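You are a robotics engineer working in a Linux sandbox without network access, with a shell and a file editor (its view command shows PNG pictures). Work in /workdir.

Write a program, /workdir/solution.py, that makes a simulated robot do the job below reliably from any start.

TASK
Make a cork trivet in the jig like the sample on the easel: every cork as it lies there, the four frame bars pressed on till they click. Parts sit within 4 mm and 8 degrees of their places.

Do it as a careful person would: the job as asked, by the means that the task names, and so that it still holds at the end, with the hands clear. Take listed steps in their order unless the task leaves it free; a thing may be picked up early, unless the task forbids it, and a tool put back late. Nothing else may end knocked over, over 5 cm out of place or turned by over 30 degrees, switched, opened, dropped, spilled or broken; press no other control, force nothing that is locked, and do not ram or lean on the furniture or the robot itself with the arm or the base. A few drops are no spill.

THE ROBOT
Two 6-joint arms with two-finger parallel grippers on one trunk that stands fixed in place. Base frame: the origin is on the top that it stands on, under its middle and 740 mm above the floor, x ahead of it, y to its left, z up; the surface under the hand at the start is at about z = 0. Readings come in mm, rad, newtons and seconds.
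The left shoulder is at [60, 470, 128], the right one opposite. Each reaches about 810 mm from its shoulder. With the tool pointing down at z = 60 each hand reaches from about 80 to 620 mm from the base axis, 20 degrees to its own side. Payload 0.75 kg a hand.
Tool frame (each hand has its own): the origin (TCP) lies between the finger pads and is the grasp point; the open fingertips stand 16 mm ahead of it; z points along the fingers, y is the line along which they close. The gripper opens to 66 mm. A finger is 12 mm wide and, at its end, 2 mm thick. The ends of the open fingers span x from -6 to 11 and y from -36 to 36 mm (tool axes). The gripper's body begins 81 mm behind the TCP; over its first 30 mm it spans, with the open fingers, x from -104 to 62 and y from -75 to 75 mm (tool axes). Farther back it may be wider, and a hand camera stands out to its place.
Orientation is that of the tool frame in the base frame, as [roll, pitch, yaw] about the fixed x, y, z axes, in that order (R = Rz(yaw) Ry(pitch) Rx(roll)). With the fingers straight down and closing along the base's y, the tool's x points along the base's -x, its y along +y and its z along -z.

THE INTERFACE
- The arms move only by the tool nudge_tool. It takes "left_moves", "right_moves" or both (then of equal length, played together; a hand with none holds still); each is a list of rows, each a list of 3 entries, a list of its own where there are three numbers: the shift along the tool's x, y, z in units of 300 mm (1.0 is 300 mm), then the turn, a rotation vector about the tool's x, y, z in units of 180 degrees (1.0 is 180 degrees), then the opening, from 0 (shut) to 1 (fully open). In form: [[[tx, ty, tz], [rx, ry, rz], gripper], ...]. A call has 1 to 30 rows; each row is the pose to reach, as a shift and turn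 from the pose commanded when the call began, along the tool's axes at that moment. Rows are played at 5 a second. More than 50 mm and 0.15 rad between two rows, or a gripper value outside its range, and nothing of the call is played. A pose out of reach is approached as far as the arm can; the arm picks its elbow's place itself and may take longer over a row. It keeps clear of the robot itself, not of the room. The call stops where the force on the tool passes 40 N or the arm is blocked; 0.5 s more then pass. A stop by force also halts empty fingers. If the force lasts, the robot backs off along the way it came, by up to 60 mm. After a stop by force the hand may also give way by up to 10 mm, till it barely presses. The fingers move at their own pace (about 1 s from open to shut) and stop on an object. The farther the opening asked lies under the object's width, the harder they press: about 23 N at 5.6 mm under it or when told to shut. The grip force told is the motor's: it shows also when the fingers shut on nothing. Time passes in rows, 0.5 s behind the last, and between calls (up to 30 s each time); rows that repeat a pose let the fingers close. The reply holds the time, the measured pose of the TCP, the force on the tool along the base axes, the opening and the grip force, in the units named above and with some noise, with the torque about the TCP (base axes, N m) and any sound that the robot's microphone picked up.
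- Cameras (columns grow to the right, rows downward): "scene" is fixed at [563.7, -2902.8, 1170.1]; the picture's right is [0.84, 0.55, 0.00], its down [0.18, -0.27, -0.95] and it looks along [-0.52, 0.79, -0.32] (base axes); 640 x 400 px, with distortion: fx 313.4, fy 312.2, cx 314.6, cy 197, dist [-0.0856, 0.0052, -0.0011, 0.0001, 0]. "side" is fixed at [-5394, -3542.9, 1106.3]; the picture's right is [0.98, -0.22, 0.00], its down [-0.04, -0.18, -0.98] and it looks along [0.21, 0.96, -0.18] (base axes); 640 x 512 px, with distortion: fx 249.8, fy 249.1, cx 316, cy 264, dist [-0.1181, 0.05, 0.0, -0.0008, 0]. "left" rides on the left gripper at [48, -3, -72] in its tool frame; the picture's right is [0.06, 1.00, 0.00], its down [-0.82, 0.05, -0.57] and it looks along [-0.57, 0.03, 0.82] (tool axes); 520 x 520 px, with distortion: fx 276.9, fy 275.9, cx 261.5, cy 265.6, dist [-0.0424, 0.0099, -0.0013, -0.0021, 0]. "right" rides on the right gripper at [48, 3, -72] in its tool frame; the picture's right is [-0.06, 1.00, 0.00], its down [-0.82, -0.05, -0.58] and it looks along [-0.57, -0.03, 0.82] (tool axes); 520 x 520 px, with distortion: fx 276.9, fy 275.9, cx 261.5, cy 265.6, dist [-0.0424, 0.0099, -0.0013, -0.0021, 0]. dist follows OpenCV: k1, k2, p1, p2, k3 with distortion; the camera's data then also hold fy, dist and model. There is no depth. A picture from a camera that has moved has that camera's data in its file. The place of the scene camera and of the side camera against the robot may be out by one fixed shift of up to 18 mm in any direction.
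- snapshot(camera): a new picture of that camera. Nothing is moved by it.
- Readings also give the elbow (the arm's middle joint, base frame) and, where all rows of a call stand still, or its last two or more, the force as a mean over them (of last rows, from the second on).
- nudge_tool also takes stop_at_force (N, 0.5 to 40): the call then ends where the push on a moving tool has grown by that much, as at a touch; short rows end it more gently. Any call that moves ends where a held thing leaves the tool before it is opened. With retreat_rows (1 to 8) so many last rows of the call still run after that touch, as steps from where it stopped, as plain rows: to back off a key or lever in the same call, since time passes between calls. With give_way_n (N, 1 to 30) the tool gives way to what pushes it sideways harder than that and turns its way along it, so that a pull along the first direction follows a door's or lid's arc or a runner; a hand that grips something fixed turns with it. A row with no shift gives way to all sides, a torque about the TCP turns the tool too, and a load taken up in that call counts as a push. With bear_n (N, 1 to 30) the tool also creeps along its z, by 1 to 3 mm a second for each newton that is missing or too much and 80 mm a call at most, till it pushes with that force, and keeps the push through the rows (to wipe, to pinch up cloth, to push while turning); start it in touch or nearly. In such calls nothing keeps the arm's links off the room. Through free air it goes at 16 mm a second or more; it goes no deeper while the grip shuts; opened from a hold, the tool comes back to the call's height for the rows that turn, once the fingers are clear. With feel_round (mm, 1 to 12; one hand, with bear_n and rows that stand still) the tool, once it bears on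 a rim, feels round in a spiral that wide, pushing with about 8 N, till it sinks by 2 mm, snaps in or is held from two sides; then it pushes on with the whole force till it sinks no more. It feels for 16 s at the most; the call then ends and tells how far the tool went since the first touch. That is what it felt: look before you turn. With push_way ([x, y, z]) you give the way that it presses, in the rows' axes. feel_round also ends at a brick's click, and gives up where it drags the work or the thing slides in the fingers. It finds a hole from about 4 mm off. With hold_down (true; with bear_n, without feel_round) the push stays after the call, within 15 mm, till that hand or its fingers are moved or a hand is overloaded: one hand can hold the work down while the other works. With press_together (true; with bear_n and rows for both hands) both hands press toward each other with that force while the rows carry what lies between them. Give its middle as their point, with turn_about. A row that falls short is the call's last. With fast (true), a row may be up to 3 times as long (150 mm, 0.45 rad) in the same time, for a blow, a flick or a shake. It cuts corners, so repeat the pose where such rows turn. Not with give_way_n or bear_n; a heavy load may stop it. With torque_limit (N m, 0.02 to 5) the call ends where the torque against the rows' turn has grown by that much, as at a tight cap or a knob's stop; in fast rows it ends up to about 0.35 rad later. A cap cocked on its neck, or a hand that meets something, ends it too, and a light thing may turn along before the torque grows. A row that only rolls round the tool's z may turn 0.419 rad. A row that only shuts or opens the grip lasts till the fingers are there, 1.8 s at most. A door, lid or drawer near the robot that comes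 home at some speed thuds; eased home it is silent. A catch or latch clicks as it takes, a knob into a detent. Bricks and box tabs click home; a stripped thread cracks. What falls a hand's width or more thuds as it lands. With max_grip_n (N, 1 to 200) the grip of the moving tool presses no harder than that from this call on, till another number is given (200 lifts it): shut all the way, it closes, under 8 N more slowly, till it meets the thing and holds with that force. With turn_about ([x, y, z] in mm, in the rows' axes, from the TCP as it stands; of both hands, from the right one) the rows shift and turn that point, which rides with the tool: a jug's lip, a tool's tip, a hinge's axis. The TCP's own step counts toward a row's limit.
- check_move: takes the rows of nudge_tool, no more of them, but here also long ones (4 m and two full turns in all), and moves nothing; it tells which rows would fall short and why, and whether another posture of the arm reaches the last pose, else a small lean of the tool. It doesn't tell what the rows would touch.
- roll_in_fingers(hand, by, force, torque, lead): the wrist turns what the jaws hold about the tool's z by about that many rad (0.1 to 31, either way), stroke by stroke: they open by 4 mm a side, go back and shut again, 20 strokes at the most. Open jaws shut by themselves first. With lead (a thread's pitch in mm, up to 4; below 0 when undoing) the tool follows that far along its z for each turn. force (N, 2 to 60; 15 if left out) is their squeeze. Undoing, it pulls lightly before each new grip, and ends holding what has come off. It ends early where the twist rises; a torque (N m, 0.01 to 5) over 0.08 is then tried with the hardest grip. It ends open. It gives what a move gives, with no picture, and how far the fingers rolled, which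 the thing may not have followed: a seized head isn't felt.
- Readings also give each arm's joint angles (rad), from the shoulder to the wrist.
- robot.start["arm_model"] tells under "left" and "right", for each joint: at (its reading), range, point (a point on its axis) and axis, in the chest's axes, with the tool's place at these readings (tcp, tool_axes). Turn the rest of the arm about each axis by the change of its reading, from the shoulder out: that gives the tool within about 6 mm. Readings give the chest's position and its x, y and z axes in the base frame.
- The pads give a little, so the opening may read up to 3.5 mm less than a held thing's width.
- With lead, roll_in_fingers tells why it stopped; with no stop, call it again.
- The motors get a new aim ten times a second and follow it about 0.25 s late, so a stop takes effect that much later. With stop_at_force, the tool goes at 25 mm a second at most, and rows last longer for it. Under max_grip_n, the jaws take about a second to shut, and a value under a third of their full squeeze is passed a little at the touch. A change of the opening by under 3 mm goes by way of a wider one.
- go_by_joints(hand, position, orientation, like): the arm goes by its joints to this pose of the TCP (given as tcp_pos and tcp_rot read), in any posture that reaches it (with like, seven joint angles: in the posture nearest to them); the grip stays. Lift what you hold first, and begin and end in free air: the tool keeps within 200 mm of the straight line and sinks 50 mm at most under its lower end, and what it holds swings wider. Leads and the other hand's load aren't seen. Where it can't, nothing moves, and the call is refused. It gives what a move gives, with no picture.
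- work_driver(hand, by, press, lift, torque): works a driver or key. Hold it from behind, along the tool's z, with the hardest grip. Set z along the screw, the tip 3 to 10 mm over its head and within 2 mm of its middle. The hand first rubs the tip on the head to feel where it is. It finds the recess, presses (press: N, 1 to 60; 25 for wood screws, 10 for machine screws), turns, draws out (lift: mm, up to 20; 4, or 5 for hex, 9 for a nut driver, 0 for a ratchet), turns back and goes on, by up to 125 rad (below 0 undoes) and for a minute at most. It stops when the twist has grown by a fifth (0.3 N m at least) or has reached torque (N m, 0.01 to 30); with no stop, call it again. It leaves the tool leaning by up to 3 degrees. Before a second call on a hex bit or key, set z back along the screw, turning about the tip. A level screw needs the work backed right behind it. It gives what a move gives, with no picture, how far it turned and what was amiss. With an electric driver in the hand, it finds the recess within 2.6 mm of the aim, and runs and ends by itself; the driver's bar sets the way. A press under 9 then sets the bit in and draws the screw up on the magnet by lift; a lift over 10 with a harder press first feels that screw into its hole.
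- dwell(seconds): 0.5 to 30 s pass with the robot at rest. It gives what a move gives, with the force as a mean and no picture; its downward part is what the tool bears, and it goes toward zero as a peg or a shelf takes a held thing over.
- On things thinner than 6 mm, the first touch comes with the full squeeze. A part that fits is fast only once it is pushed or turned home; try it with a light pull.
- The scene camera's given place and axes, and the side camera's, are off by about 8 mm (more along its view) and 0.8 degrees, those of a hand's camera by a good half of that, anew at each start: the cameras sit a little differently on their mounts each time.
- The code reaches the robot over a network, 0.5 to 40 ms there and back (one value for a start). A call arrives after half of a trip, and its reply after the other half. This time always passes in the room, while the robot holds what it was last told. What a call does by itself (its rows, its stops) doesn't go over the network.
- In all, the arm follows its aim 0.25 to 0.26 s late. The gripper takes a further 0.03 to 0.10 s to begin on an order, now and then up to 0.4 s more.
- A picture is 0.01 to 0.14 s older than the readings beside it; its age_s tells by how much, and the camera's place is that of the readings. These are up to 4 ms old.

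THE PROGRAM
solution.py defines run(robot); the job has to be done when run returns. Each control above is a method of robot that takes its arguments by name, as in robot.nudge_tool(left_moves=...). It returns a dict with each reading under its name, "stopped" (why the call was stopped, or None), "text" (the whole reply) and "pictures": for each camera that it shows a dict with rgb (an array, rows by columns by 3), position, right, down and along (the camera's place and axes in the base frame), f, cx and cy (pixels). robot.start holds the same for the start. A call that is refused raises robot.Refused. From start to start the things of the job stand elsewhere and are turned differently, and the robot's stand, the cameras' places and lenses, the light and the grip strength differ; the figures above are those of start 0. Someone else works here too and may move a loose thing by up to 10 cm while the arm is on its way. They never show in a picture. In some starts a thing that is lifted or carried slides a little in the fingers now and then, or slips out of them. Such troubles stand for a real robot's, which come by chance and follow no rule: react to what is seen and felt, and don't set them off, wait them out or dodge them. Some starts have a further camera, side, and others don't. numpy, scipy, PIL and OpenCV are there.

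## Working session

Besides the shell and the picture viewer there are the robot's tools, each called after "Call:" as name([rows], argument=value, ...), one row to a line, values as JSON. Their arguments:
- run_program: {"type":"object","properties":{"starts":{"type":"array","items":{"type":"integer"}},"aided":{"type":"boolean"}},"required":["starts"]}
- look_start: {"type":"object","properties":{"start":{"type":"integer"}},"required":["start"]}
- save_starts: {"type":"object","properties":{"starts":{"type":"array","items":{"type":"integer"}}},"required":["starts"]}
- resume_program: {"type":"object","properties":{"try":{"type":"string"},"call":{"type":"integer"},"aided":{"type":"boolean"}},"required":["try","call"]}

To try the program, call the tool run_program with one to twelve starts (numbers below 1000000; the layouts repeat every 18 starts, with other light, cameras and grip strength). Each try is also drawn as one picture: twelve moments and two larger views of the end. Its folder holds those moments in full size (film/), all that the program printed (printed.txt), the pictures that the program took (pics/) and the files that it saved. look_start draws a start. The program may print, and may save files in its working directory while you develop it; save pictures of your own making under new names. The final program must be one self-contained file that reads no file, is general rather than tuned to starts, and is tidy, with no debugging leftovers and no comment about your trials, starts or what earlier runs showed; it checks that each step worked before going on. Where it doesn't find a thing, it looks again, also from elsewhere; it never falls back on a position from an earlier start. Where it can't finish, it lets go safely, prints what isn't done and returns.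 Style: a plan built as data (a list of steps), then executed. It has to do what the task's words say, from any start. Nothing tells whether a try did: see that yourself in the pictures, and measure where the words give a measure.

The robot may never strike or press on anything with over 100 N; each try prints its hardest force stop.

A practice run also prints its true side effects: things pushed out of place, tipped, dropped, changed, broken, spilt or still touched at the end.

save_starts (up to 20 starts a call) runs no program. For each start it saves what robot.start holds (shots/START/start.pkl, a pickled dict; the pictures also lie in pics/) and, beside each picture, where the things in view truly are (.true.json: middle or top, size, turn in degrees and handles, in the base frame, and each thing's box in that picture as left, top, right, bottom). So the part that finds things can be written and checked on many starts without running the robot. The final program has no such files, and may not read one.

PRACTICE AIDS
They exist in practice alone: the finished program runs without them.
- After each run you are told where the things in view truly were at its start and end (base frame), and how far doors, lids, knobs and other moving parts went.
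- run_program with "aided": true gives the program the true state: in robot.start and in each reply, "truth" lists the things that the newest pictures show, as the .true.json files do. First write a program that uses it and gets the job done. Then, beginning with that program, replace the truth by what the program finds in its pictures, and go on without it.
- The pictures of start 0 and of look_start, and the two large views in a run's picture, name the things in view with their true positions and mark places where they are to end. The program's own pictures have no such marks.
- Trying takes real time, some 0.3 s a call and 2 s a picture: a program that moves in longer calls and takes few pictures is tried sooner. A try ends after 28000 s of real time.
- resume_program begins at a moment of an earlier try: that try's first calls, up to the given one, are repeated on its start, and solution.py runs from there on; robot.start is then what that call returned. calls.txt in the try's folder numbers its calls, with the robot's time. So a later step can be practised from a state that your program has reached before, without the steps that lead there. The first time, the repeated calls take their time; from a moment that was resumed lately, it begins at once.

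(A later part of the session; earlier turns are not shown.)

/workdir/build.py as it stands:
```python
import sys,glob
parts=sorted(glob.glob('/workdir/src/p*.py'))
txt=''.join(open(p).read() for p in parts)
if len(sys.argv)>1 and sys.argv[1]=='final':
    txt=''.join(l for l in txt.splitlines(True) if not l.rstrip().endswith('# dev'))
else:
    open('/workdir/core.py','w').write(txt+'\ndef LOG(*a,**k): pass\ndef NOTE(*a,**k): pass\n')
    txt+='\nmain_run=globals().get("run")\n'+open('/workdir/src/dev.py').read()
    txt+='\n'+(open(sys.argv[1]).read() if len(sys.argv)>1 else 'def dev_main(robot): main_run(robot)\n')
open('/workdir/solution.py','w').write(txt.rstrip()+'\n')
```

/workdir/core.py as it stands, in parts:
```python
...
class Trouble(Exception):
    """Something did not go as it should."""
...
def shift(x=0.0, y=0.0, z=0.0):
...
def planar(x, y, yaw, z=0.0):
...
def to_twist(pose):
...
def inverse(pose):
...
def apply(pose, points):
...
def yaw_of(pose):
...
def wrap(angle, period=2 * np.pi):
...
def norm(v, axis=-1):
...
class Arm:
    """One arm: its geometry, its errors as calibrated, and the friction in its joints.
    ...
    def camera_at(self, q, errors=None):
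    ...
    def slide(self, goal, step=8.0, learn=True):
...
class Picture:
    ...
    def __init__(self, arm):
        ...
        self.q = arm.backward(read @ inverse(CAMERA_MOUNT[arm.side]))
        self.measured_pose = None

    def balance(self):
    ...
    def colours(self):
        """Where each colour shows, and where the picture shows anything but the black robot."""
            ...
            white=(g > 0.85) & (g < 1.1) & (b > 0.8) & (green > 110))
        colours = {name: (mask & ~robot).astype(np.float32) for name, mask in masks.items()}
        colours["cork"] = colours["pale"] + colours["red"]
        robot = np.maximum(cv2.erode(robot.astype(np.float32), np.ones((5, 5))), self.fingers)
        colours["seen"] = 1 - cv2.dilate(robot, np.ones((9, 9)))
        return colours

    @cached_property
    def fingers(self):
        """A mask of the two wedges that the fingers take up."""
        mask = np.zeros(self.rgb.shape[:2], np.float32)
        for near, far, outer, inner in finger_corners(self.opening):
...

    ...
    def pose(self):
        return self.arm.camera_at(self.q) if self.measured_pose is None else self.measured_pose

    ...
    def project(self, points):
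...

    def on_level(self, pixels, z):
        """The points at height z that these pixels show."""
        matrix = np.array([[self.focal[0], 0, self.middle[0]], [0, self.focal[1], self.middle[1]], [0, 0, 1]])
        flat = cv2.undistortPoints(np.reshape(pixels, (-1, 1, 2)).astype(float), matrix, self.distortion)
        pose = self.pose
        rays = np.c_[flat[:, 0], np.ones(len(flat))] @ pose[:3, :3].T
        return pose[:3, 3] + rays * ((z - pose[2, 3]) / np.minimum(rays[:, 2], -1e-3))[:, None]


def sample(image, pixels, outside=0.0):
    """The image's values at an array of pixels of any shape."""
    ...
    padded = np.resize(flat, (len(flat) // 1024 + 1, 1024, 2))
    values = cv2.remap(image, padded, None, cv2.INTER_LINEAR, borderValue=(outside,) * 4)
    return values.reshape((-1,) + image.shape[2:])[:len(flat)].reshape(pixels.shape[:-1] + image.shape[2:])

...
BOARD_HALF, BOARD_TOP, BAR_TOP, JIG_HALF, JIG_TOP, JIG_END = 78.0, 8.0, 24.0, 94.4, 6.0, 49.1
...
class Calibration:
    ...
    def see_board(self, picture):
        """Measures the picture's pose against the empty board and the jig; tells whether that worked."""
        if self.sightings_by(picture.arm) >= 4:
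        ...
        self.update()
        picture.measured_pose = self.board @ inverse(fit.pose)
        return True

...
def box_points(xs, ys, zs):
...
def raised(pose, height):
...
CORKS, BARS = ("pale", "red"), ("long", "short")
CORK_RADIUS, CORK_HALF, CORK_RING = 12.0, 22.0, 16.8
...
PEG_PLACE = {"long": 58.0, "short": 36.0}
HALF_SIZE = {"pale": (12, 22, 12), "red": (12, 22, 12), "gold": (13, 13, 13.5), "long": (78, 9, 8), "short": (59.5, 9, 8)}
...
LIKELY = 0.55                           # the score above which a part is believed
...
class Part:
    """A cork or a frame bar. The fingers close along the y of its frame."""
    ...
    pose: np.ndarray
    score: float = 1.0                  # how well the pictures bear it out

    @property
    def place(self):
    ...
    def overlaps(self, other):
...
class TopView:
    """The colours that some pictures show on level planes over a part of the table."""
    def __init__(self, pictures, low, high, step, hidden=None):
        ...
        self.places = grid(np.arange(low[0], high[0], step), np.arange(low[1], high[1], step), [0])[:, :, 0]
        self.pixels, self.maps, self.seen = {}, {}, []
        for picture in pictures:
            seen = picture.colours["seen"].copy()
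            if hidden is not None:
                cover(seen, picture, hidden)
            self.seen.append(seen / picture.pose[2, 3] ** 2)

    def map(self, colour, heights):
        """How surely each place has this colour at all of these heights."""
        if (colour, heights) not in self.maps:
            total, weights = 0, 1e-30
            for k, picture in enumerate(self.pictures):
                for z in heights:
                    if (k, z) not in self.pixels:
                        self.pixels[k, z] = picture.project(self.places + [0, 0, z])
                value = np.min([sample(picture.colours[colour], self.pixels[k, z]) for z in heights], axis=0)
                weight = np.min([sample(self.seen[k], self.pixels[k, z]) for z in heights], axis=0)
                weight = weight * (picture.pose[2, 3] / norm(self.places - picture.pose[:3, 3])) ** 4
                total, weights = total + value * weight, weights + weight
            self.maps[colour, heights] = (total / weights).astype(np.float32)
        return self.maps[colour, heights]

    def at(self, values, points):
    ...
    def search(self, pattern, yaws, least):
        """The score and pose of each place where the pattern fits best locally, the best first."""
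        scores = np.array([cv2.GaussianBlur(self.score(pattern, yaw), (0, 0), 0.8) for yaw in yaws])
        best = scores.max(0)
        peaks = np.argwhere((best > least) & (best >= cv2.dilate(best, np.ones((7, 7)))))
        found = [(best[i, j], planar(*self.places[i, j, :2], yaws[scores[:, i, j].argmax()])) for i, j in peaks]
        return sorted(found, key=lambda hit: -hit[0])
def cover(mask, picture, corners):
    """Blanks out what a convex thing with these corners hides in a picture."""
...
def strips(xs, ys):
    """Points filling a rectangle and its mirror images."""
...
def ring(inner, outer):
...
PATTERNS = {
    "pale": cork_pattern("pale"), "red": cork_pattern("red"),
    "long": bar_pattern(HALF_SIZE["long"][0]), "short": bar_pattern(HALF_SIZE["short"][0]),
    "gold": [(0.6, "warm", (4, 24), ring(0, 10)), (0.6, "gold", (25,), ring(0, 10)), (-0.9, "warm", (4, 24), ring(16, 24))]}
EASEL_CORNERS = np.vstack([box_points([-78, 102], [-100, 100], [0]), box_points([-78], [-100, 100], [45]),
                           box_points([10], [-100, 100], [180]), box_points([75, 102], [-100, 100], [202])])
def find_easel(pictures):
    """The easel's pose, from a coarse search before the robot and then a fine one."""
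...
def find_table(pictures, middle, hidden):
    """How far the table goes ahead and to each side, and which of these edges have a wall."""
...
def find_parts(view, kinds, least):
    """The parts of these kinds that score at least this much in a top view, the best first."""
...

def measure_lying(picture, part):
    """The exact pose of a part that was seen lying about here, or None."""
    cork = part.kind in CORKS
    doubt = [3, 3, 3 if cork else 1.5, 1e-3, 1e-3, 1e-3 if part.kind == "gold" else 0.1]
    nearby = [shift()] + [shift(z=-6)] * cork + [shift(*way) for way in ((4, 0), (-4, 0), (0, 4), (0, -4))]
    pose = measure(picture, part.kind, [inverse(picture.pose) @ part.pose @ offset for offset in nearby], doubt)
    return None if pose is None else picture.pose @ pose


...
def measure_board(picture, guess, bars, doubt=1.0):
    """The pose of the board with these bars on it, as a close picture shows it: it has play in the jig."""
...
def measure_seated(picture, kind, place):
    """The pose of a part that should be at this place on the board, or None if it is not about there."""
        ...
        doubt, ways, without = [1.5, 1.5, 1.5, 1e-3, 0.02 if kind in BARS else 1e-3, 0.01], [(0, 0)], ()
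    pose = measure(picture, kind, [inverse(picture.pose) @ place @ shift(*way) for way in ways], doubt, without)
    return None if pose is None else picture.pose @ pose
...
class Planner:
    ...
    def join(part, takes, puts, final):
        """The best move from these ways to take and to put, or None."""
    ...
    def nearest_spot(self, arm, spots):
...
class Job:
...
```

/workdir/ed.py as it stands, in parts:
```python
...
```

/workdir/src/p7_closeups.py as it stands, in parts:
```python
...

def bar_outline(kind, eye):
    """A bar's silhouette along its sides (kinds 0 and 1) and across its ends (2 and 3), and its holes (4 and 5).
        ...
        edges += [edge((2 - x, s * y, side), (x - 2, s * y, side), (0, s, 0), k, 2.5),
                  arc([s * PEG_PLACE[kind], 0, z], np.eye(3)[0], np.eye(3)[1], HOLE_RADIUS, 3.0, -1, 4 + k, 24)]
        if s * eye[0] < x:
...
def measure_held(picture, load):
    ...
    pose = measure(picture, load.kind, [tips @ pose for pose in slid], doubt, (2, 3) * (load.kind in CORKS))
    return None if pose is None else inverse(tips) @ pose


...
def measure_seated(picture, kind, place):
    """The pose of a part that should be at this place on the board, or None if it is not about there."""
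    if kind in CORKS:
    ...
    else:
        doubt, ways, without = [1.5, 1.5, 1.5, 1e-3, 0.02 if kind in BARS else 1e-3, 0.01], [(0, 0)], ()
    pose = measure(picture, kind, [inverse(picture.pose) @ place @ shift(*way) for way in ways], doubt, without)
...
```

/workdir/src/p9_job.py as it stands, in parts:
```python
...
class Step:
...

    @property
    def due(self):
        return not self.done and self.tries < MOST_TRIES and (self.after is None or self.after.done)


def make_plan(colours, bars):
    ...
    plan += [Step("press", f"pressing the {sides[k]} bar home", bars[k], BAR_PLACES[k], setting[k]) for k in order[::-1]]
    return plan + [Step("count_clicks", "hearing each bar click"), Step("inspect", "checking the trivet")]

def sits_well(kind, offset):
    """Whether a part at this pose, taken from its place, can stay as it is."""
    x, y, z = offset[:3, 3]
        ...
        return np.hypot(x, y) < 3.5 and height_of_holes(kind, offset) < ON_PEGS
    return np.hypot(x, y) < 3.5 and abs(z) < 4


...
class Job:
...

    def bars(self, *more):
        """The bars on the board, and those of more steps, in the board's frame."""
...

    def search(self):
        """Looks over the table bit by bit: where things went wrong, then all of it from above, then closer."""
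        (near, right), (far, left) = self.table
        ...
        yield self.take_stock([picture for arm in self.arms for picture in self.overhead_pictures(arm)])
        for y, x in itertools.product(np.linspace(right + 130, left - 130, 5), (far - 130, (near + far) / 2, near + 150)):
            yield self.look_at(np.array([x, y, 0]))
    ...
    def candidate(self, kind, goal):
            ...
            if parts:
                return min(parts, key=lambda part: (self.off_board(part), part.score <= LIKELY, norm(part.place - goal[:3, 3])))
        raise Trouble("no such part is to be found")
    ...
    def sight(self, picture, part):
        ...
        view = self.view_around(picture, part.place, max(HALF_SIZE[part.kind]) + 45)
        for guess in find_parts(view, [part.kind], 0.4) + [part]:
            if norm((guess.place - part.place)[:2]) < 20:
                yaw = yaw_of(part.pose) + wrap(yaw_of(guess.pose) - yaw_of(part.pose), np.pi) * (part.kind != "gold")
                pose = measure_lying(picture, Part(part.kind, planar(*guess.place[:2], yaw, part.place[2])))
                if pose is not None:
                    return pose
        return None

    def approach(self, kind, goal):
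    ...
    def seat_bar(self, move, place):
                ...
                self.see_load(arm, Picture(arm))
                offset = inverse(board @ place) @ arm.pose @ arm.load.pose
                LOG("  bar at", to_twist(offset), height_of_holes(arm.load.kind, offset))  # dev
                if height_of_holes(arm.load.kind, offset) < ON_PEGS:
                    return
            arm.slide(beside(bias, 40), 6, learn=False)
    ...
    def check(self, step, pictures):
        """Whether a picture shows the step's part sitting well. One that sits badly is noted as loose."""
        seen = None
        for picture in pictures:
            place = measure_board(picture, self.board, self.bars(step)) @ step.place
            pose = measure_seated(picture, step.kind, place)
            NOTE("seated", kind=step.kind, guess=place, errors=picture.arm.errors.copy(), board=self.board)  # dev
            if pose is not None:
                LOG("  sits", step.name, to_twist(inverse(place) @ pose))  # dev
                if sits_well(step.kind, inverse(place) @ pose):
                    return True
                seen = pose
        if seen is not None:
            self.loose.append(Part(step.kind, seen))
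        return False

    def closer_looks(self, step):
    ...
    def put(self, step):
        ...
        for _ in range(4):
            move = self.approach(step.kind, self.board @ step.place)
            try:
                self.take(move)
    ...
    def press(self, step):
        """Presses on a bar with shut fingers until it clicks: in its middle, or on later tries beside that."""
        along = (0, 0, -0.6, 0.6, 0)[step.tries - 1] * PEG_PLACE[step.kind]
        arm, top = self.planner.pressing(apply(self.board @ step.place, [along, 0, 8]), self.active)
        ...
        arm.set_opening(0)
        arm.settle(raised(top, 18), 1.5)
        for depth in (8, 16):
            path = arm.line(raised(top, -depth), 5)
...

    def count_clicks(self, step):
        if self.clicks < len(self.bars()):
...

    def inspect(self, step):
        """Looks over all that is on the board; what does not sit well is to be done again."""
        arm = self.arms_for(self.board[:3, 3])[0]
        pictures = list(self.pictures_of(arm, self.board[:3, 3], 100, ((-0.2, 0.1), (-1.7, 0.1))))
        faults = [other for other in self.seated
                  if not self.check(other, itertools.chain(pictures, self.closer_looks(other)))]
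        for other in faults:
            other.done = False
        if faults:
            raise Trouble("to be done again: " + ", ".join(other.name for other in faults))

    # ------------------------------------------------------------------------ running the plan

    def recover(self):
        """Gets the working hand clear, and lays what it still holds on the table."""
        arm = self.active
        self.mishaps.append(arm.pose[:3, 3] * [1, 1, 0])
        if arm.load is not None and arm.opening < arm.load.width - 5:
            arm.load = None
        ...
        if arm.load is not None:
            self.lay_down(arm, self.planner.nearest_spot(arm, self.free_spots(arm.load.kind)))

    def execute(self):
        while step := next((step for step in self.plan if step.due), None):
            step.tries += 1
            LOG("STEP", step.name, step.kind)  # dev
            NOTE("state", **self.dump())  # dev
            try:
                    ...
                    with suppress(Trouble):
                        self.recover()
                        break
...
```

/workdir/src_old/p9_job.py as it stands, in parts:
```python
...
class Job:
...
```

View /workdir/v/a.png

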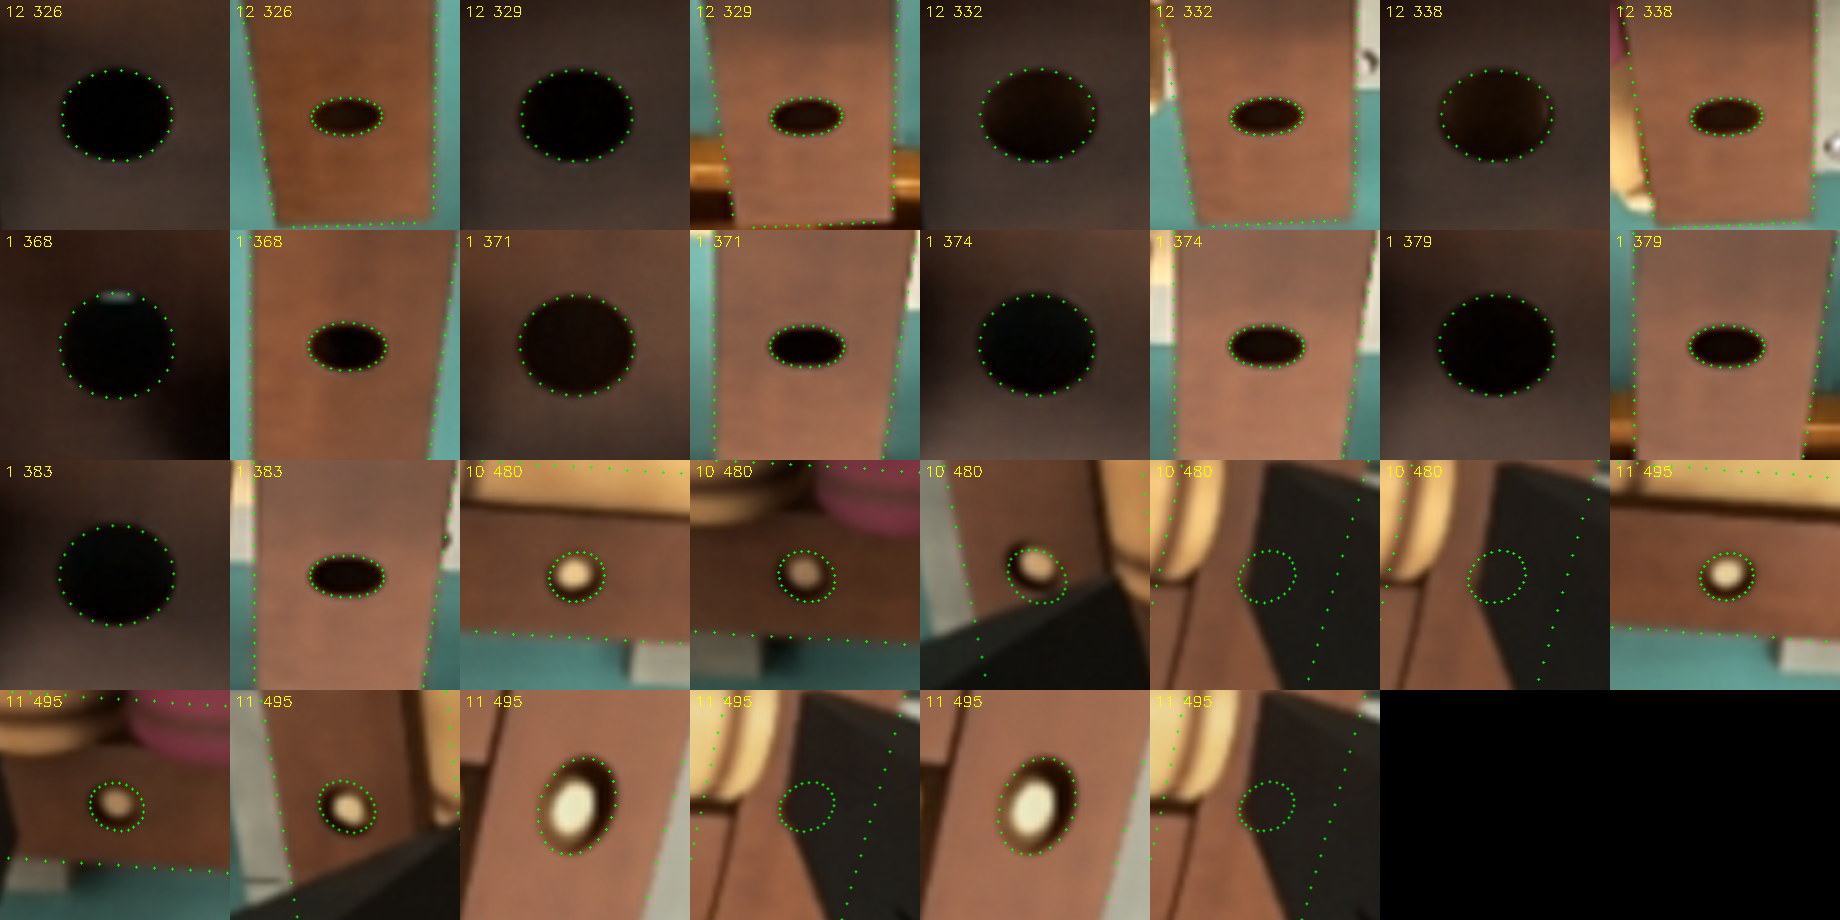

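```bash
cd /workdir && python - <<'E'
from recs import *
import glob
for d in glob.glob('runs/02[01]*'):
    try: R=load(d[5:])
    except Exception: continue
    print(d[5:],[(i,c[0],c[2]['heard']) for i,c in enumerate(R['calls']) if isinstance(c[2],dict) and c[2].get('heard') and (c[0]!='nudge_tool' or 'snap' not in str(c[2]['heard']))])
E
python - <<'E'
from ed import sub
# memory
sub('p3','''        colours = {name: (mask & ~robot).astype(np.float32) for name, mask in masks.items()}
        colours["cork"] = colours["pale"] + colours["red"]
        robot = np.maximum(cv2.erode(robot.astype(np.float32), np.ones((5, 5))), self.fingers)
        colours["seen"] = 1 - cv2.dilate(robot, np.ones((9, 9)))
        return colours
''','''        colours = {name: mask & ~robot for name, mask in masks.items()}
        colours["cork"] = colours["pale"] | colours["red"]
        colours["dark"] = red < 0.78 * cv2.morphologyEx(red, cv2.MORPH_CLOSE, np.ones((17, 17)))
        robot = cv2.erode(robot.astype(np.uint8), np.ones((5, 5))) | self.fingers
        colours["seen"] = 1 - cv2.dilate(robot, np.ones((9, 9)))
        return colours
''')
sub('p3','''mask = np.zeros(self.rgb.shape[:2], np.float32)''','''mask = np.zeros(self.rgb.shape[:2], np.uint8)''')
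sub('p3','''cv2.remap(image, padded,''','''cv2.remap(np.asarray(image, np.float32), padded,''')
sub('p3','''

    def on_level(self, pixels, z):
        """The points at height z that these pixels show."""
        matrix = np.array([[self.focal[0], 0, self.middle[0]], [0, self.focal[1], self.middle[1]], [0, 0, 1]])
        flat = cv2.undistortPoints(np.reshape(pixels, (-1, 1, 2)).astype(float), matrix, self.distortion)
        pose = self.pose
        rays = np.c_[flat[:, 0], np.ones(len(flat))] @ pose[:3, :3].T
        return pose[:3, 3] + rays * ((z - pose[2, 3]) / np.minimum(rays[:, 2], -1e-3))[:, None]
''','\n')
sub('p6','''        self.pixels, self.maps, self.seen = {}, {}, []
        for picture in pictures:
            seen = picture.colours["seen"].copy()
            if hidden is not None:
                cover(seen, picture, hidden)
            self.seen.append(seen / picture.pose[2, 3] ** 2)

    def map(self, colour, heights):
        """How surely each place has this colour at all of these heights."""
        if (colour, heights) not in self.maps:
            total, weights = 0, 1e-30
            for k, picture in enumerate(self.pictures):
                for z in heights:
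                    if (k, z) not in self.pixels:
                        self.pixels[k, z] = picture.project(self.places + [0, 0, z])
                value = np.min([sample(picture.colours[colour], self.pixels[k, z]) for z in heights], axis=0)
                weight = np.min([sample(self.seen[k], self.pixels[k, z]) for z in heights], axis=0)
                weight = weight * (picture.pose[2, 3] / norm(self.places - picture.pose[:3, 3])) ** 4
                total, weights = total + value * weight, weights + weight
            self.maps[colour, heights] = (total / weights).astype(np.float32)
        return self.maps[colour, heights]
''','''        self.maps, self.seen = {}, [picture.colours["seen"].copy() for picture in pictures]
        for picture, seen in zip(pictures, self.seen):
            if hidden is not None:
                cover(seen, picture, hidden)

    def map(self, colour, heights):
        """How surely each place has this colour at all of these heights. Near and steep views count most."""
        if (colour, heights) not in self.maps:
            total, weights = 0, 1e-30
            for picture, seen in zip(self.pictures, self.seen):
                pixels, eye = [picture.project(self.places + [0, 0, z]) for z in heights], picture.pose[:3, 3]
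                value, weight = (np.min([sample(mask, at) for at in pixels], axis=0) for mask in (picture.colours[colour], seen))
                weight = weight * eye[2] ** 2 / norm(self.places - eye) ** 4
                total, weights = total + value * weight, weights + weight
            self.maps[colour, heights] = (total / weights).astype(np.float32)
        return self.maps[colour, heights]
''')
sub('p6','''scores = np.array([cv2.GaussianBlur(self.score(pattern, yaw), (0, 0), 0.8) for yaw in yaws])
        best = scores.max(0)
''','''best, best_yaw = np.full((2, *self.places.shape[:2]), -1, np.float32)
        for yaw in yaws:
            score = cv2.GaussianBlur(self.score(pattern, yaw), (0, 0), 0.8)
            best, best_yaw = np.maximum(best, score), np.where(score > best, yaw, best_yaw)
''')
sub('p6','''yaws[scores[:, i, j].argmax()]''','''best_yaw[i, j]''')
E
cat > u6.py <<'E'
# dev: replay get_ready's vision for time and memory
import resource,time,sys
from off2 import *
from core import *
R,arms,P=pictures(sys.argv[1],only=range(44))
st=[n for n in R['notes'] if n['tag']=='state'][1]
for p in P.values(): p.arm.errors=st['errors'][p.arm.side=='right']
pics=list(P.values())[:-4]; del R
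def m(s,t=[time.process_time()]): print(s,round(time.process_time()-t[0],1),resource.getrusage(0).ru_maxrss//1024); t[0]=time.process_time()
m('loaded %d'%len(pics)); e=find_easel(pics); m('easel'); h=apply(e,EASEL_CORNERS)
find_table(pics,st['board'][:2,3],h); m('table')
v=TopView(pics,*st['table'],3,h); parts=find_parts(v,PATTERNS,0.48); m('parts')
print(" ".join(f"{p.kind[0]}({p.place[0]:.0f},{p.place[1]:.0f}){100 * p.score:.0f}" for p in parts))
E
python u6.py 021_start14; python build.py; python u6.py 021_start14
```

```text
020_start9 []
021_start14 [(518, 'nudge_tool', 'pop, pop, pop'), (555, 'nudge_tool', 'pop'), (556, 'nudge_tool', 'pop, pop')]
020_start10 []
020_start4 []
021_start11 []
020_start12 []
020_start1 []
021_start3 [(458, 'nudge_tool', 'pop')]
020_start0 []
loaded 14 0.0 286
easel 2.1 440
table 0.2 440
parts 5.1 602
g(364,-160)88 r(259,-223)85 r(205,-208)85 r(241,-283)84 r(187,-271)84 p(286,149)84 l(409,227)83 p(280,212)83 p(274,278)83 p(337,218)81 p(268,344)81 p(331,281)79 p(343,152)78 p(328,347)74 l(619,218)73 s(397,-412)71 s(553,-211)70
loaded 14 0.0 290
easel 1.5 290
table 0.2 290
parts 4.8 290
g(364,-160)88 r(259,-223)85 r(205,-208)85 r(241,-283)84 r(187,-271)84 p(286,149)84 l(409,227)83 p(280,212)83 p(274,278)83 p(337,218)81 p(268,344)81 p(331,281)79 p(343,152)78 p(328,347)74 l(619,218)73 s(397,-412)71 s(553,-211)70
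```

```bash
cd /workdir && python - <<'E'
from ed import sub
sub('p3','''        self.measured_pose = None
''','')
sub('p3','''return self.arm.camera_at(self.q) if self.measured_pose is None else self.measured_pose''','''return self.arm.camera_at(self.q)''')
sub('p4','''        picture.measured_pose = self.board @ inverse(fit.pose)
''','')
sub('p4','''"""Measures the picture's pose against the empty board and the jig; tells whether that worked."""''','''"""Adds a sighting of the empty board and the jig; tells whether they were seen."""''')

# held parts keep their pose unless they have moved in the picture
sub('p7','''    return None if pose is None else inverse(tips) @ pose
''','''    if pose is not None and load.kind in BARS:      # if the holes show where they did, the bar has not slid
        before, now = (picture.pixels(apply(seen, holes(load.kind))) for seen in (tips @ load.pose, pose))
        if norm(now - before).max() < 0.7:
            return load.pose
    return None if pose is None else inverse(tips) @ pose
''')
sub('p7','''def bar_outline(kind, eye):''','''def holes(kind):
    """The middles of a bar's two holes, on its top."""
    return box_points([-PEG_PLACE[kind], PEG_PLACE[kind]], [0], [HALF_SIZE[kind][2]])


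def bar_outline(kind, eye):''')
sub('p7','''arc([s * PEG_PLACE[kind], 0, z], np.eye(3)[0]''','''arc(holes(kind)[k], np.eye(3)[0]''')
sub('p7','''    """The pose of a part that should be at this place on the board, or None if it is not about there."""''',
'''    """The pose of a cork that should be at this place on the board, or None if it is not about there."""''')
sub('p7','''[1.5, 1.5, 1.5, 1e-3, 0.02 if kind in BARS else 1e-3, 0.01], [(0, 0)], ()''','''[1.5, 1.5, 1.5, 1e-3, 1e-3, 1e-3], [(0, 0)], ()''')
t=open('src/p7_closeups.py').read().rstrip()+'''


def pegs_showing(picture, kind, place):
    """For each hole of a bar at this place, whether the pale top of the peg shows in it."""
    showing = []
    for hole in holes(kind):
        peg, bar = (sample(picture.rgb[..., 1], picture.project(apply(place, points + hole)), np.nan)
                    for points in (ring(0, 3), ring(5, 7)))
        brown = sample(picture.colours["brown"], picture.project(apply(place, ring(5, 7) + hole))).mean()
        LOG("  peg", np.percentile(peg, 85) / np.percentile(bar, 70), brown)  # dev
        showing.append(np.percentile(peg, 85) > 1.4 * np.percentile(bar, 70) and brown > 0.3)
    return np.array(showing)


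def stray_pattern(kind, z):
    """How a part with its middle at this height looks from above, whatever lies round it."""
    if kind in CORKS:
        body, rings = strips((0, 7), (0, 13)), strips((0, 5), (CORK_RING - 0.5, CORK_RING + 0.5))
        return [(0.5, kind, (z + 11,), body), (0.7, "dark", (z + 11,), rings), (-0.7, "dark", (z + 11,), body)]
    if kind in BARS:
        body, dots = strips((0, HALF_SIZE[kind][0] - 3), (0, 6)), np.vstack([ring(0, 3) + hole for hole in holes(kind)])
        return [(0.6, "brown", (z + 8,), body), (0.4, "dark", (z + 8,), dots)]
    return [(1, "gold", (z + 11,), ring(0, 10))]


def find_strays(view, kind, known):
    """The parts of this kind in a view of the board, at any height, that are not among the known ones."""
    yaws = [0.0] if kind == "gold" else np.radians(np.arange(0, 180, 6))
    hits = [Part(kind, raised(pose, z), score) for z in range(int(HALF_SIZE[kind][2]), 46, 5)
            for score, pose in view.search(stray_pattern(kind, z), yaws, 0.55)]
    strays = []
    for hit in sorted(hits, key=lambda hit: -hit.score)[:40]:
        if any(other.kind == kind and norm(other.place - hit.place) < 10 for other in known + strays):
            continue
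        doubt = [3, 3, 3] + {"gold": [1e-3] * 3, "pale": [0.1, 1e-3, 0.1], "red": [0.1, 1e-3, 0.1]}.get(kind, [0.03, 0.1, 0.1])
        seen = [(picture, measure(picture, kind, [inverse(picture.pose) @ hit.pose], doubt)) for picture in view.pictures]
        poses = [picture.pose @ pose for picture, pose in seen if pose is not None]
        for a, b in itertools.combinations(poses, 2):
            if norm((a - b)[:3, 3]) < 4 and all(norm(other.place - a[:3, 3]) > 10 for other in known + strays):
                strays.append(Part(kind, a))
    return strays


'''
open('src/p7_closeups.py','w').write(t)
E
python build.py
cat > u7.py <<'E'
from u4 import *
E=pickle.load(open('bars.pkl','rb')); out=[]
core.LOG=lambda *a: out.append(a[1:])
for e in E:
    n=e['note']
    if n['tag']=='seated':
        out.clear(); r=pegs_showing(pic_of(e),n['kind'],n['guess']); print(e['run'][9:],n['call'],n['kind'][0],' '.join(f'{a:.1f}/{b:.1f}' for a,b in out),end=' | ')
E
python u7.py; echo; python u4.py held; for r in 020_start10 021_start3; do python u6.py $r | tail -1; done
```

```text
0 347 s 2.2/1.0 2.2/1.0 | 0 545 l 2.1/1.0 1.7/1.0 | 0 568 l 2.0/0.9 2.3/1.0 | 1 393 s 2.0/0.8 1.8/0.1 | 1 422 s 2.0/0.7 1.9/1.0 | 1 458 l 2.0/1.0 1.6/1.0 | 1 521 l 2.1/1.0 2.1/1.0 | 1 549 s nan/0.0 nan/0.0 | 1 549 s 2.2/1.0 2.4/1.0 | 1 549 l nan/0.0 1.8/0.5 | 1 549 l 0.5/0.5 nan/0.6 | 1 549 l 0.7/0.5 nan/0.6 | 10 354 s 2.1/0.8 1.9/0.6 | 10 382 s 2.2/1.0 2.2/1.0 | 10 409 l 2.0/1.0 1.6/1.0 | 10 447 l 1.8/0.7 2.1/1.0 | 10 480 s 2.6/1.0 2.4/1.0 | 10 480 s nan/0.0 nan/0.0 | 10 480 l 2.4/0.8 nan/0.0 | 10 480 l nan/0.4 0.4/0.5 | 10 480 l nan/0.4 0.5/0.5 | 12 343 s 2.0/1.0 1.7/1.0 | 12 369 s 1.8/0.5 2.1/1.0 | 12 418 l 2.0/1.0 1.6/1.0 | 12 455 l 2.0/1.0 nan/0.0 | 12 484 s nan/0.0 nan/0.0 | 12 484 s 2.0/1.0 2.1/1.0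 | 12 484 l nan/0.0 1.2/0.5 | 12 484 l 1.2/0.6 nan/0.0 | 12 484 l 1.3/0.6 nan/0.0 | 4 369 s 1.9/1.0 1.7/1.0 | 4 399 s 2.3/1.0 2.2/1.0 | 4 428 l 2.0/1.0 1.4/0.9 | 4 464 l 2.0/1.0 2.0/1.0 | 4 494 s nan/0.0 nan/0.0 | 4 494 s 2.1/1.0 2.2/1.0 | 4 494 l nan/0.0 2.1/0.7 | 4 494 l 0.3/0.4 nan/0.9 | 4 494 l 0.4/0.5 nan/0.9 | 9 444 s 2.0/1.0 2.3/1.0 | 9 476 s 2.0/0.7 2.2/1.0 | 9 503 l 2.0/1.0 1.6/1.0 | 9 529 l 2.0/1.0 1.8/1.0 | 9 560 s nan/0.0 nan/0.0 | 9 560 s 1.6/1.0 2.2/1.0 | 9 560 l nan/0.0 2.2/0.8 | 9 560 l 0.3/0.9 nan/0.4 | 9 560 l 0.3/0.9 nan/0.4 | 11 370 s 2.0/1.0 1.6/1.0 | 11 400 s 2.1/1.0 1.9/1.0 | 11 439 l 2.1/1.0 1.3/0.9 | 11 463 l 1.7/0.3 1.9/1.0 | 11 495 s 2.4/1.0 2.4/1.0 | 11 495 s nan/0.0 nan/0.2 | 11 495 l 2.7/1.0 nan/0.4 | 11 495 l 2.1/0.8 0.3/0.6 | 11 495 l 2.1/0.8 0.3/0.6 | 14 371 s 1.9/1.0 0.9/0.9 | 14 400 s 2.0/1.0 2.0/1.0 | 14 432 l 2.2/1.0 1.6/0.9 | 14 484 l 0.6/1.0 1.0/1.0 | 14 486 l 1.0/0.9 1.0/1.0 | 3 347 s 1.8/1.0 0.9/0.6 | 3 378 s 2.4/1.0 1.8/1.0 | 3 405 l 2.2/1.0 1.7/0.8 | 3 432 l 2.0/1.0 2.0/1.0 | 3 493 s nan/0.0 nan/0.0 | 3 493 s 2.1/1.0 2.0/1.0 | 3 493 l nan/0.0 1.6/0.5 | 3 493 l 0.3/0.7 nan/0.2 | 3 493 l 0.3/0.7 nan/0.2 | 3 495 l 2.0/1.0 2.0/1.0 | 
020_start1 346 short: -3.6/-0.3? -4.6/0.0?
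020_start1 363 short: 6.8/0.1 8.3/-0.0 8.3/-0.0 8.3/-0.0 8.3/-0.0 8.3/-0.0
020_start1 428 long: 30.3/0.6 30.3/0.6 30.3/0.6 31.0/-0.1 31.0/-0.1 31.0/-0.1
020_start10 413 long: 23.1/1.1? 22.5/0.7 22.7/0.1 23.0/0.0 23.0/0.0 23.2/-0.0
020_start12 322 short: 6.6/-0.1 6.6/-0.1 8.0/-0.2 6.6/-0.2
020_start12 378 long: 29.3/-0.2 29.3/-0.2 29.3/-0.2 29.4/-0.0 29.0/-0.0 29.3/-0.0 29.6/-0.0
020_start12 422 long: -28.6/-0.6? -28.6/-0.6? -28.6/-0.6? -27.7/-0.2? -27.7/-0.2? -27.7/-0.2?
174 0 [0.2 0.1 0.3 0.1]
g(484,-393)96 r(373,-321)87 l(460,297)86 p(259,147)86 r(316,-321)85 r(316,-258)85 r(373,-258)83 s(478,-267)83 p(316,150)82 l(574,144)82 p(247,276)82 p(241,339)82 p(253,210)81 p(310,216)80 p(304,279)79 p(298,345)75 s(130,-276)75
r(283,-185)89 r(316,-131)89 r(364,-161)88 r(331,-215)88 l(535,343)84 g(112,64)84 p(253,415)83 p(262,481)83 p(244,349)81 l(349,436)80 s(505,-251)80 s(355,-50)79 p(187,358)78 p(196,424)77 p(235,283)74 p(208,490)72 p(178,292)71
```

```bash
cd /workdir && python - <<'E'
from ed import sub
sub('p7','''norm(now - before).max() < 0.7''','''norm(now - before).max() < 1.0''')
sub('p7','''def measure_lying(picture, part):
    """The exact pose of a part that was seen lying about here, or None."""
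    cork = part.kind in CORKS
    doubt = [3, 3, 3 if cork else 1.5, 1e-3, 1e-3, 1e-3 if part.kind == "gold" else 0.1]
    nearby = [shift()] + [shift(z=-6)] * cork + [shift(*way) for way in ((4, 0), (-4, 0), (0, 4), (0, -4))]
    pose = measure(picture, part.kind, [inverse(picture.pose) @ part.pose @ offset for offset in nearby], doubt)
    return None if pose is None else picture.pose @ pose
''','''def measure_lying(picture, part, ways=((0, 0), (4, 0), (-4, 0), (0, 4), (0, -4))):
    """The exact pose of a part that was seen lying about here, or None. A stray one may lie aslant."""
    slant = 0.1 if part.astray else 1e-3
    if part.kind in CORKS:
        doubt, ways = [3, 3, 3, slant, 1e-3, 0.1], ways + ((0, 0, -6),) * (not part.astray)
    else:
        doubt = [3, 3, 1.5] + ([slant / 3, slant, 0.1] if part.kind in BARS else [1e-3] * 3)
    guesses = [inverse(picture.pose) @ part.pose @ shift(*way) for way in sorted(ways, key=len, reverse=True)[::-1][::-1]]
    pose = measure(picture, part.kind, guesses, doubt)
    return None if pose is None else picture.pose @ pose
''')
sub('p7','''for way in sorted(ways, key=len, reverse=True)[::-1][::-1]]''','''for way in ways]''')
sub('p7','''    hits = [Part(kind, raised(pose, z), score) for z''','''    hits = [Part(kind, raised(pose, z), score, True) for z''')
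sub('p7','''        doubt = [3, 3, 3] + {"gold": [1e-3] * 3, "pale": [0.1, 1e-3, 0.1], "red": [0.1, 1e-3, 0.1]}.get(kind, [0.03, 0.1, 0.1])
        seen = [(picture, measure(picture, kind, [inverse(picture.pose) @ hit.pose], doubt)) for picture in view.pictures]
        poses = [picture.pose @ pose for picture, pose in seen if pose is not None]
''','''        poses = [pose for picture in view.pictures if (pose := measure_lying(picture, hit, ((0, 0),))) is not None]
''')
sub('p7','''strays.append(Part(kind, a))''','''strays.append(Part(kind, a, astray=True))''')
sub('p6','''    score: float = 1.0                  # how well the pictures bear it out
''','''    score: float = 1.0                  # how well the pictures bear it out
    astray: bool = False                # whether it has fallen on or against the board
''')

sub('p9','''    return plan + [Step("count_clicks", "hearing each bar click"), Step("inspect", "checking the trivet")]''',
'''    return plan + [Step("inspect", "checking the trivet")]''')
sub('p9','''    """Whether a part at this pose, taken from its place, can stay as it is."""''','''    """Whether a cork at this pose, taken from its place, can stay as it is."""''')
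sub('p9','''    if kind in BARS:
        return np.hypot(x, y) < 3.5 and height_of_holes(kind, offset) < ON_PEGS
    return np.hypot(x, y) < 3.5 and abs(z) < 4


def height_of_holes(kind, offset):
    return apply(offset, box_points([-PEG_PLACE[kind], PEG_PLACE[kind]], [0], [0]))[:, 2].max()
''','''    return np.hypot(x, y) < 3.5 and abs(z) < 4
''')
sub('p9','''                offset = inverse(board @ place) @ arm.pose @ arm.load.pose
                LOG("  bar at", to_twist(offset), height_of_holes(arm.load.kind, offset))  # dev
                if height_of_holes(arm.load.kind, offset) < ON_PEGS:
''','''                height = apply(inverse(board) @ arm.pose @ arm.load.pose, holes(arm.load.kind))[:, 2].max() - BAR_TOP
                LOG("  bar at", to_twist(inverse(board @ place) @ arm.pose @ arm.load.pose), height)  # dev
                if height < ON_PEGS:
''')
sub('p9','''        """Whether a picture shows the step's part sitting well. One that sits badly is noted as loose."""
        seen = None
        for picture in pictures:
            place = measure_board(picture, self.board, self.bars(step)) @ step.place
            pose = measure_seated(picture, step.kind, place)
            NOTE("seated", kind=step.kind, guess=place, errors=picture.arm.errors.copy(), board=self.board)  # dev
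            if pose is not None:
                LOG("  sits", step.name, to_twist(inverse(place) @ pose))  # dev
                if sits_well(step.kind, inverse(place) @ pose):
                    return True
                seen = pose
        if seen is not None:
            self.loose.append(Part(step.kind, seen))
        return False
''','''        """Whether the pictures show the step's cork sitting well, or both pegs in the holes of its bar."""
        pegs = np.zeros(2, bool)
        for picture in pictures:
            place = measure_board(picture, self.board, self.bars(step)) @ step.place
            NOTE("seated", kind=step.kind, guess=place, errors=picture.arm.errors.copy(), board=self.board)  # dev
            if step.kind in BARS:
                pegs |= pegs_showing(picture, step.kind, place)
                if pegs.all():
                    return True
            elif (pose := measure_seated(picture, step.kind, place)) is not None:
                LOG("  sits", step.name, to_twist(inverse(place) @ pose))  # dev
                if sits_well(step.kind, inverse(place) @ pose):
                    return True
        return False
''')
sub('p9','''        along = (0, 0, -0.6, 0.6, 0)''','''        if self.all_clicked:
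            return
        along = (0, 0, -0.6, 0.6, 0)''')
sub('p9','''        arm.settle(raised(top, 18), 1.5)
        for depth''','''        arm.settle(raised(top, 19), 1.5)
        arm.slide(raised(top, 5), 4, learn=False)
        LOG("  touch", (arm.pose - top)[:3, 3])  # dev
        if (arm.pose - top)[2, 3] > 10.5:
            raise Trouble("the bar stands too high to be on its pegs")
        for depth''')
t=open('src/p9_job.py').read()
a=t.index('    def count_clicks'); b=t.index('    # ------------------------------------------------------------------------ running the plan')
t=t[:a]+'''    def inspect(self, step):
        """Checks all that is on the board; what does not sit well, or has not clicked, is to be done again."""
        finished = [other for other in self.plan if other.done]
        self.audit()
        for other in finished:
            if other.action == "press" and not self.all_clicked:
                other.done = False
        faults = [other.name for other in finished if not other.done]
        if faults:
            raise Trouble("to be done again: " + ", ".join(faults))

'''+t[b:]
open('src/p9_job.py','w').write(t)
sub('p9','''    def bars(self, *more):''','''    @property
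    def all_clicked(self):
        return 0 < len(self.bars()) <= self.clicks

    def bars(self, *more):''')
sub('p9','''    def search(self):
        """Looks over the table bit by bit: where things went wrong, then all of it from above, then closer."""''','''    def missing(self, kind):
        """Whether more parts of this kind are still needed than are known to lie about."""
        needed = sum(step.action == "put" and step.kind == kind and not step.done for step in self.plan)
        return needed > sum(part.kind == kind and part.score > LIKELY for part in self.loose)

    def audit(self):
        """Looks over the board, and notes which parts sit in their places and which lie astray."""
        middle = self.board[:3, 3]
        angles = ((-0.2, 0.1), (-1.7, 0.1), (1.3, 0.1), (-0.9, 0.1), (0.6, 0.1))
        looks = (picture for arm in self.arms_for(middle) for picture in self.pictures_of(arm, middle, 120, angles))
        pictures = list(itertools.islice(looks, 3))
        for step in self.plan:
            if step.action == "put" and not (step.kind in BARS and self.all_clicked):
                step.done = self.check(step, itertools.chain(pictures, self.closer_looks(step) if step.done else []))
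        self.loose[:] = [part for part in self.loose if not part.astray]
        view = TopView(pictures, middle[:2] - 190, middle[:2] + 190, 2.0)
        seated = [Part(step.kind, self.board @ step.place) for step in self.seated]
        NOTE("audit", q=[p.q for p in pictures], errors=[a.errors.copy() for a in self.arms], board=self.board, known=[(p.kind, p.pose) for p in seated + self.loose], missing=list(filter(self.missing, PATTERNS)))  # dev
        for kind in filter(self.missing, PATTERNS):
            self.loose += find_strays(view, kind, seated + self.loose)
        LOG("  audit", len(seated), [(p.kind, to_twist(p.pose)) for p in self.loose if p.astray])  # dev

    def search(self):
        """Looks bit by bit: where things went wrong, at the whole table from above, at the board, then closer."""''')
sub('p9','''        for y, x in itertools.product(np.linspace(right''','''        yield self.audit()
        for y, x in itertools.product(np.linspace(right''')
sub('p9','''key=lambda part: (self.off_board(part), part.score''','''key=lambda part: (not part.astray, part.score''')
sub('p9','''        for guess in find_parts(view, [part.kind], 0.4) + [part]:
            if norm((guess.place - part.place)[:2]) < 20:
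                yaw = yaw_of(part.pose) + wrap(yaw_of(guess.pose) - yaw_of(part.pose), np.pi) * (part.kind != "gold")
                pose = measure_lying(picture, Part(part.kind, planar(*guess.place[:2], yaw, part.place[2])))
                if pose is not None:
                    return pose
        return None
''','''        guesses = [part]
        for guess in find_parts(view, [part.kind], 0.4):
            if norm((guess.place - part.place)[:2]) < 20 and not part.astray:
                yaw = yaw_of(part.pose) + wrap(yaw_of(guess.pose) - yaw_of(part.pose), np.pi) * (part.kind != "gold")
                guesses.insert(-1, Part(part.kind, planar(*guess.place[:2], yaw, part.place[2])))
        poses = (measure_lying(picture, guess) for guess in guesses)
        return next((pose for pose in poses if pose is not None), None)
''')
sub('p9','''    def recover(self):
        """Gets the working hand clear, and lays what it still holds on the table."""
        arm = self.active
        self.mishaps.append(arm.pose[:3, 3] * [1, 1, 0])
''','''    def recover(self, step):
        """Gets the working hand clear, lays what it still holds on the table, and looks at what has happened."""
        arm = self.active
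        point = arm.pose[:3, 3] * [1, 1, 0]
        self.mishaps.append(point)
''')
sub('p9','''            self.lay_down(arm, self.planner.nearest_spot(arm, self.free_spots(arm.load.kind)))
''','''            self.lay_down(arm, self.planner.nearest_spot(arm, self.free_spots(arm.load.kind)))
        if step.kind is not None:
            if self.missing(step.kind):
                self.look_at(point)
            if self.missing(step.kind) or norm(point - self.board[:3, 3]) < 200:
                self.audit()
''')
sub('p9','''                        self.recover()''','''                        self.recover(step)''')
sub('p9','''            move = self.approach(step.kind, self.board @ step.place)
''','''            move = self.approach(step.kind, self.board @ step.place)
''')
E
cat > d5.py <<'E'
# dev: opens the fingers now and then during a carry, to practise the recovery
def dev_main(robot):
    rng=np.random.default_rng(int(abs(robot.start['left_tcp_pos'][0]*1000+robot.start['right_tcp_pos'][1]*10)))
    job=Job(robot); plain=Arm.send; drops={}
    def send(arm,commands):
        if arm.load is not None and arm.grip==0:
            step=next(s for s in job.plan if s.due)
            for k,c in enumerate(commands):
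                over=np.abs(apply(inverse(job.board),c[:3,3])[:2]).max()<110
                hazard=0.004*{'gold':5,'long':1.2,'short':1.2}.get(arm.load.kind,1)*(2 if over else 1)*(c[2,3]>62)*1.5
                if drops.get(step.name,0)<2 and rng.random()<hazard:
                    drops[step.name]=drops.get(step.name,0)+1
                    arm.grip=0; 
                    if k: plain(arm,commands[:k])
                    arm.grip=(arm.load.width+6)/66; plain(arm,[commands[k]]*4); arm.grip=0; plain(arm,[commands[k]]*5)
                    LOG('DROPPED',arm.load.kind,apply(inverse(job.board),arm.pose[:3,3]))
                    raise Trouble('dropped')
        plain(arm,commands)
    Arm.send=send
    job.execute(); job.finish()
E
python build.py d5.py && python -c "import solution" && grep -n "def put" -A22 src/p9_job.py
```

```text
412:    def put(self, step):
413-        """Fetches a part and seats it, by way of the table if no one grip will do."""
414-        for _ in range(4):
415-            move = self.approach(step.kind, self.board @ step.place)
416-            try:
417-                self.take(move)
418-                if move.final:
419-                    (self.seat_bar if step.kind in BARS else self.seat_cork)(move, step.place)
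420-                    self.let_go(move.arm)
421-                    break
422-                self.lay_down(move.arm, move.goal)
423-            except Trouble:
424-                self.planner.failures.append((move.arm, move.arm.pose))
425-                raise
426-        else:
427-            raise Trouble("the part cannot be brought within reach")
428-        if not self.check(step, itertools.chain([Picture(move.arm)], self.closer_looks(step))):
429-            raise Trouble("the part is not seen sitting in its place")
430-
431-    def press(self, step):
432-        """Presses on a bar with shut fingers until it clicks: in its middle, or on later tries beside that."""
433-        if self.all_clicked:
434-            return
```

```bash
cd /workdir && python - <<'E'
from ed import sub
sub('p9','''        self.mishaps = []               # where the hand was when something went wrong
''','''        self.mishaps = []               # where the hand was when something went wrong
        self.letdowns = []              # parts that a close look did not bear out, in this try of a step
''')
sub('p9','''        for part in parts:
            known = [other for other in self.loose if other.overlaps(part)]
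            if part.score > LIKELY or all(other.score < part.score for other in known):
''','''        for part in parts:
            letdowns = sum(other.kind == part.kind and norm((other.place - part.place)[:2]) < 10 for other in self.letdowns)
            part.score = min(part.score, LIKELY) if letdowns else part.score
            known = [other for other in self.loose if other.overlaps(part)]
            if letdowns < 2 and (part.score > LIKELY or all(other.score < part.score for other in known)):
''')
sub('p9','''            if move is None:
                self.loose.remove(part)
                continue
''','''            if move is None:
                self.loose.remove(part)
                self.letdowns.append(part)
                continue
''')
sub('p9','''                self.loose.remove(part)
                self.mishaps.append(part.place)
''','''                self.loose.remove(part)
                self.letdowns.append(part)
                self.mishaps.append(part.place)
                self.planner.failures.append((move.arm, move.taking))
''')
sub('p9','''            step.tries += 1
''','''            step.tries += 1
            self.letdowns.clear()
''')
E
python build.py d5.py && python -c "import solution"
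```

```text
(no output)
```

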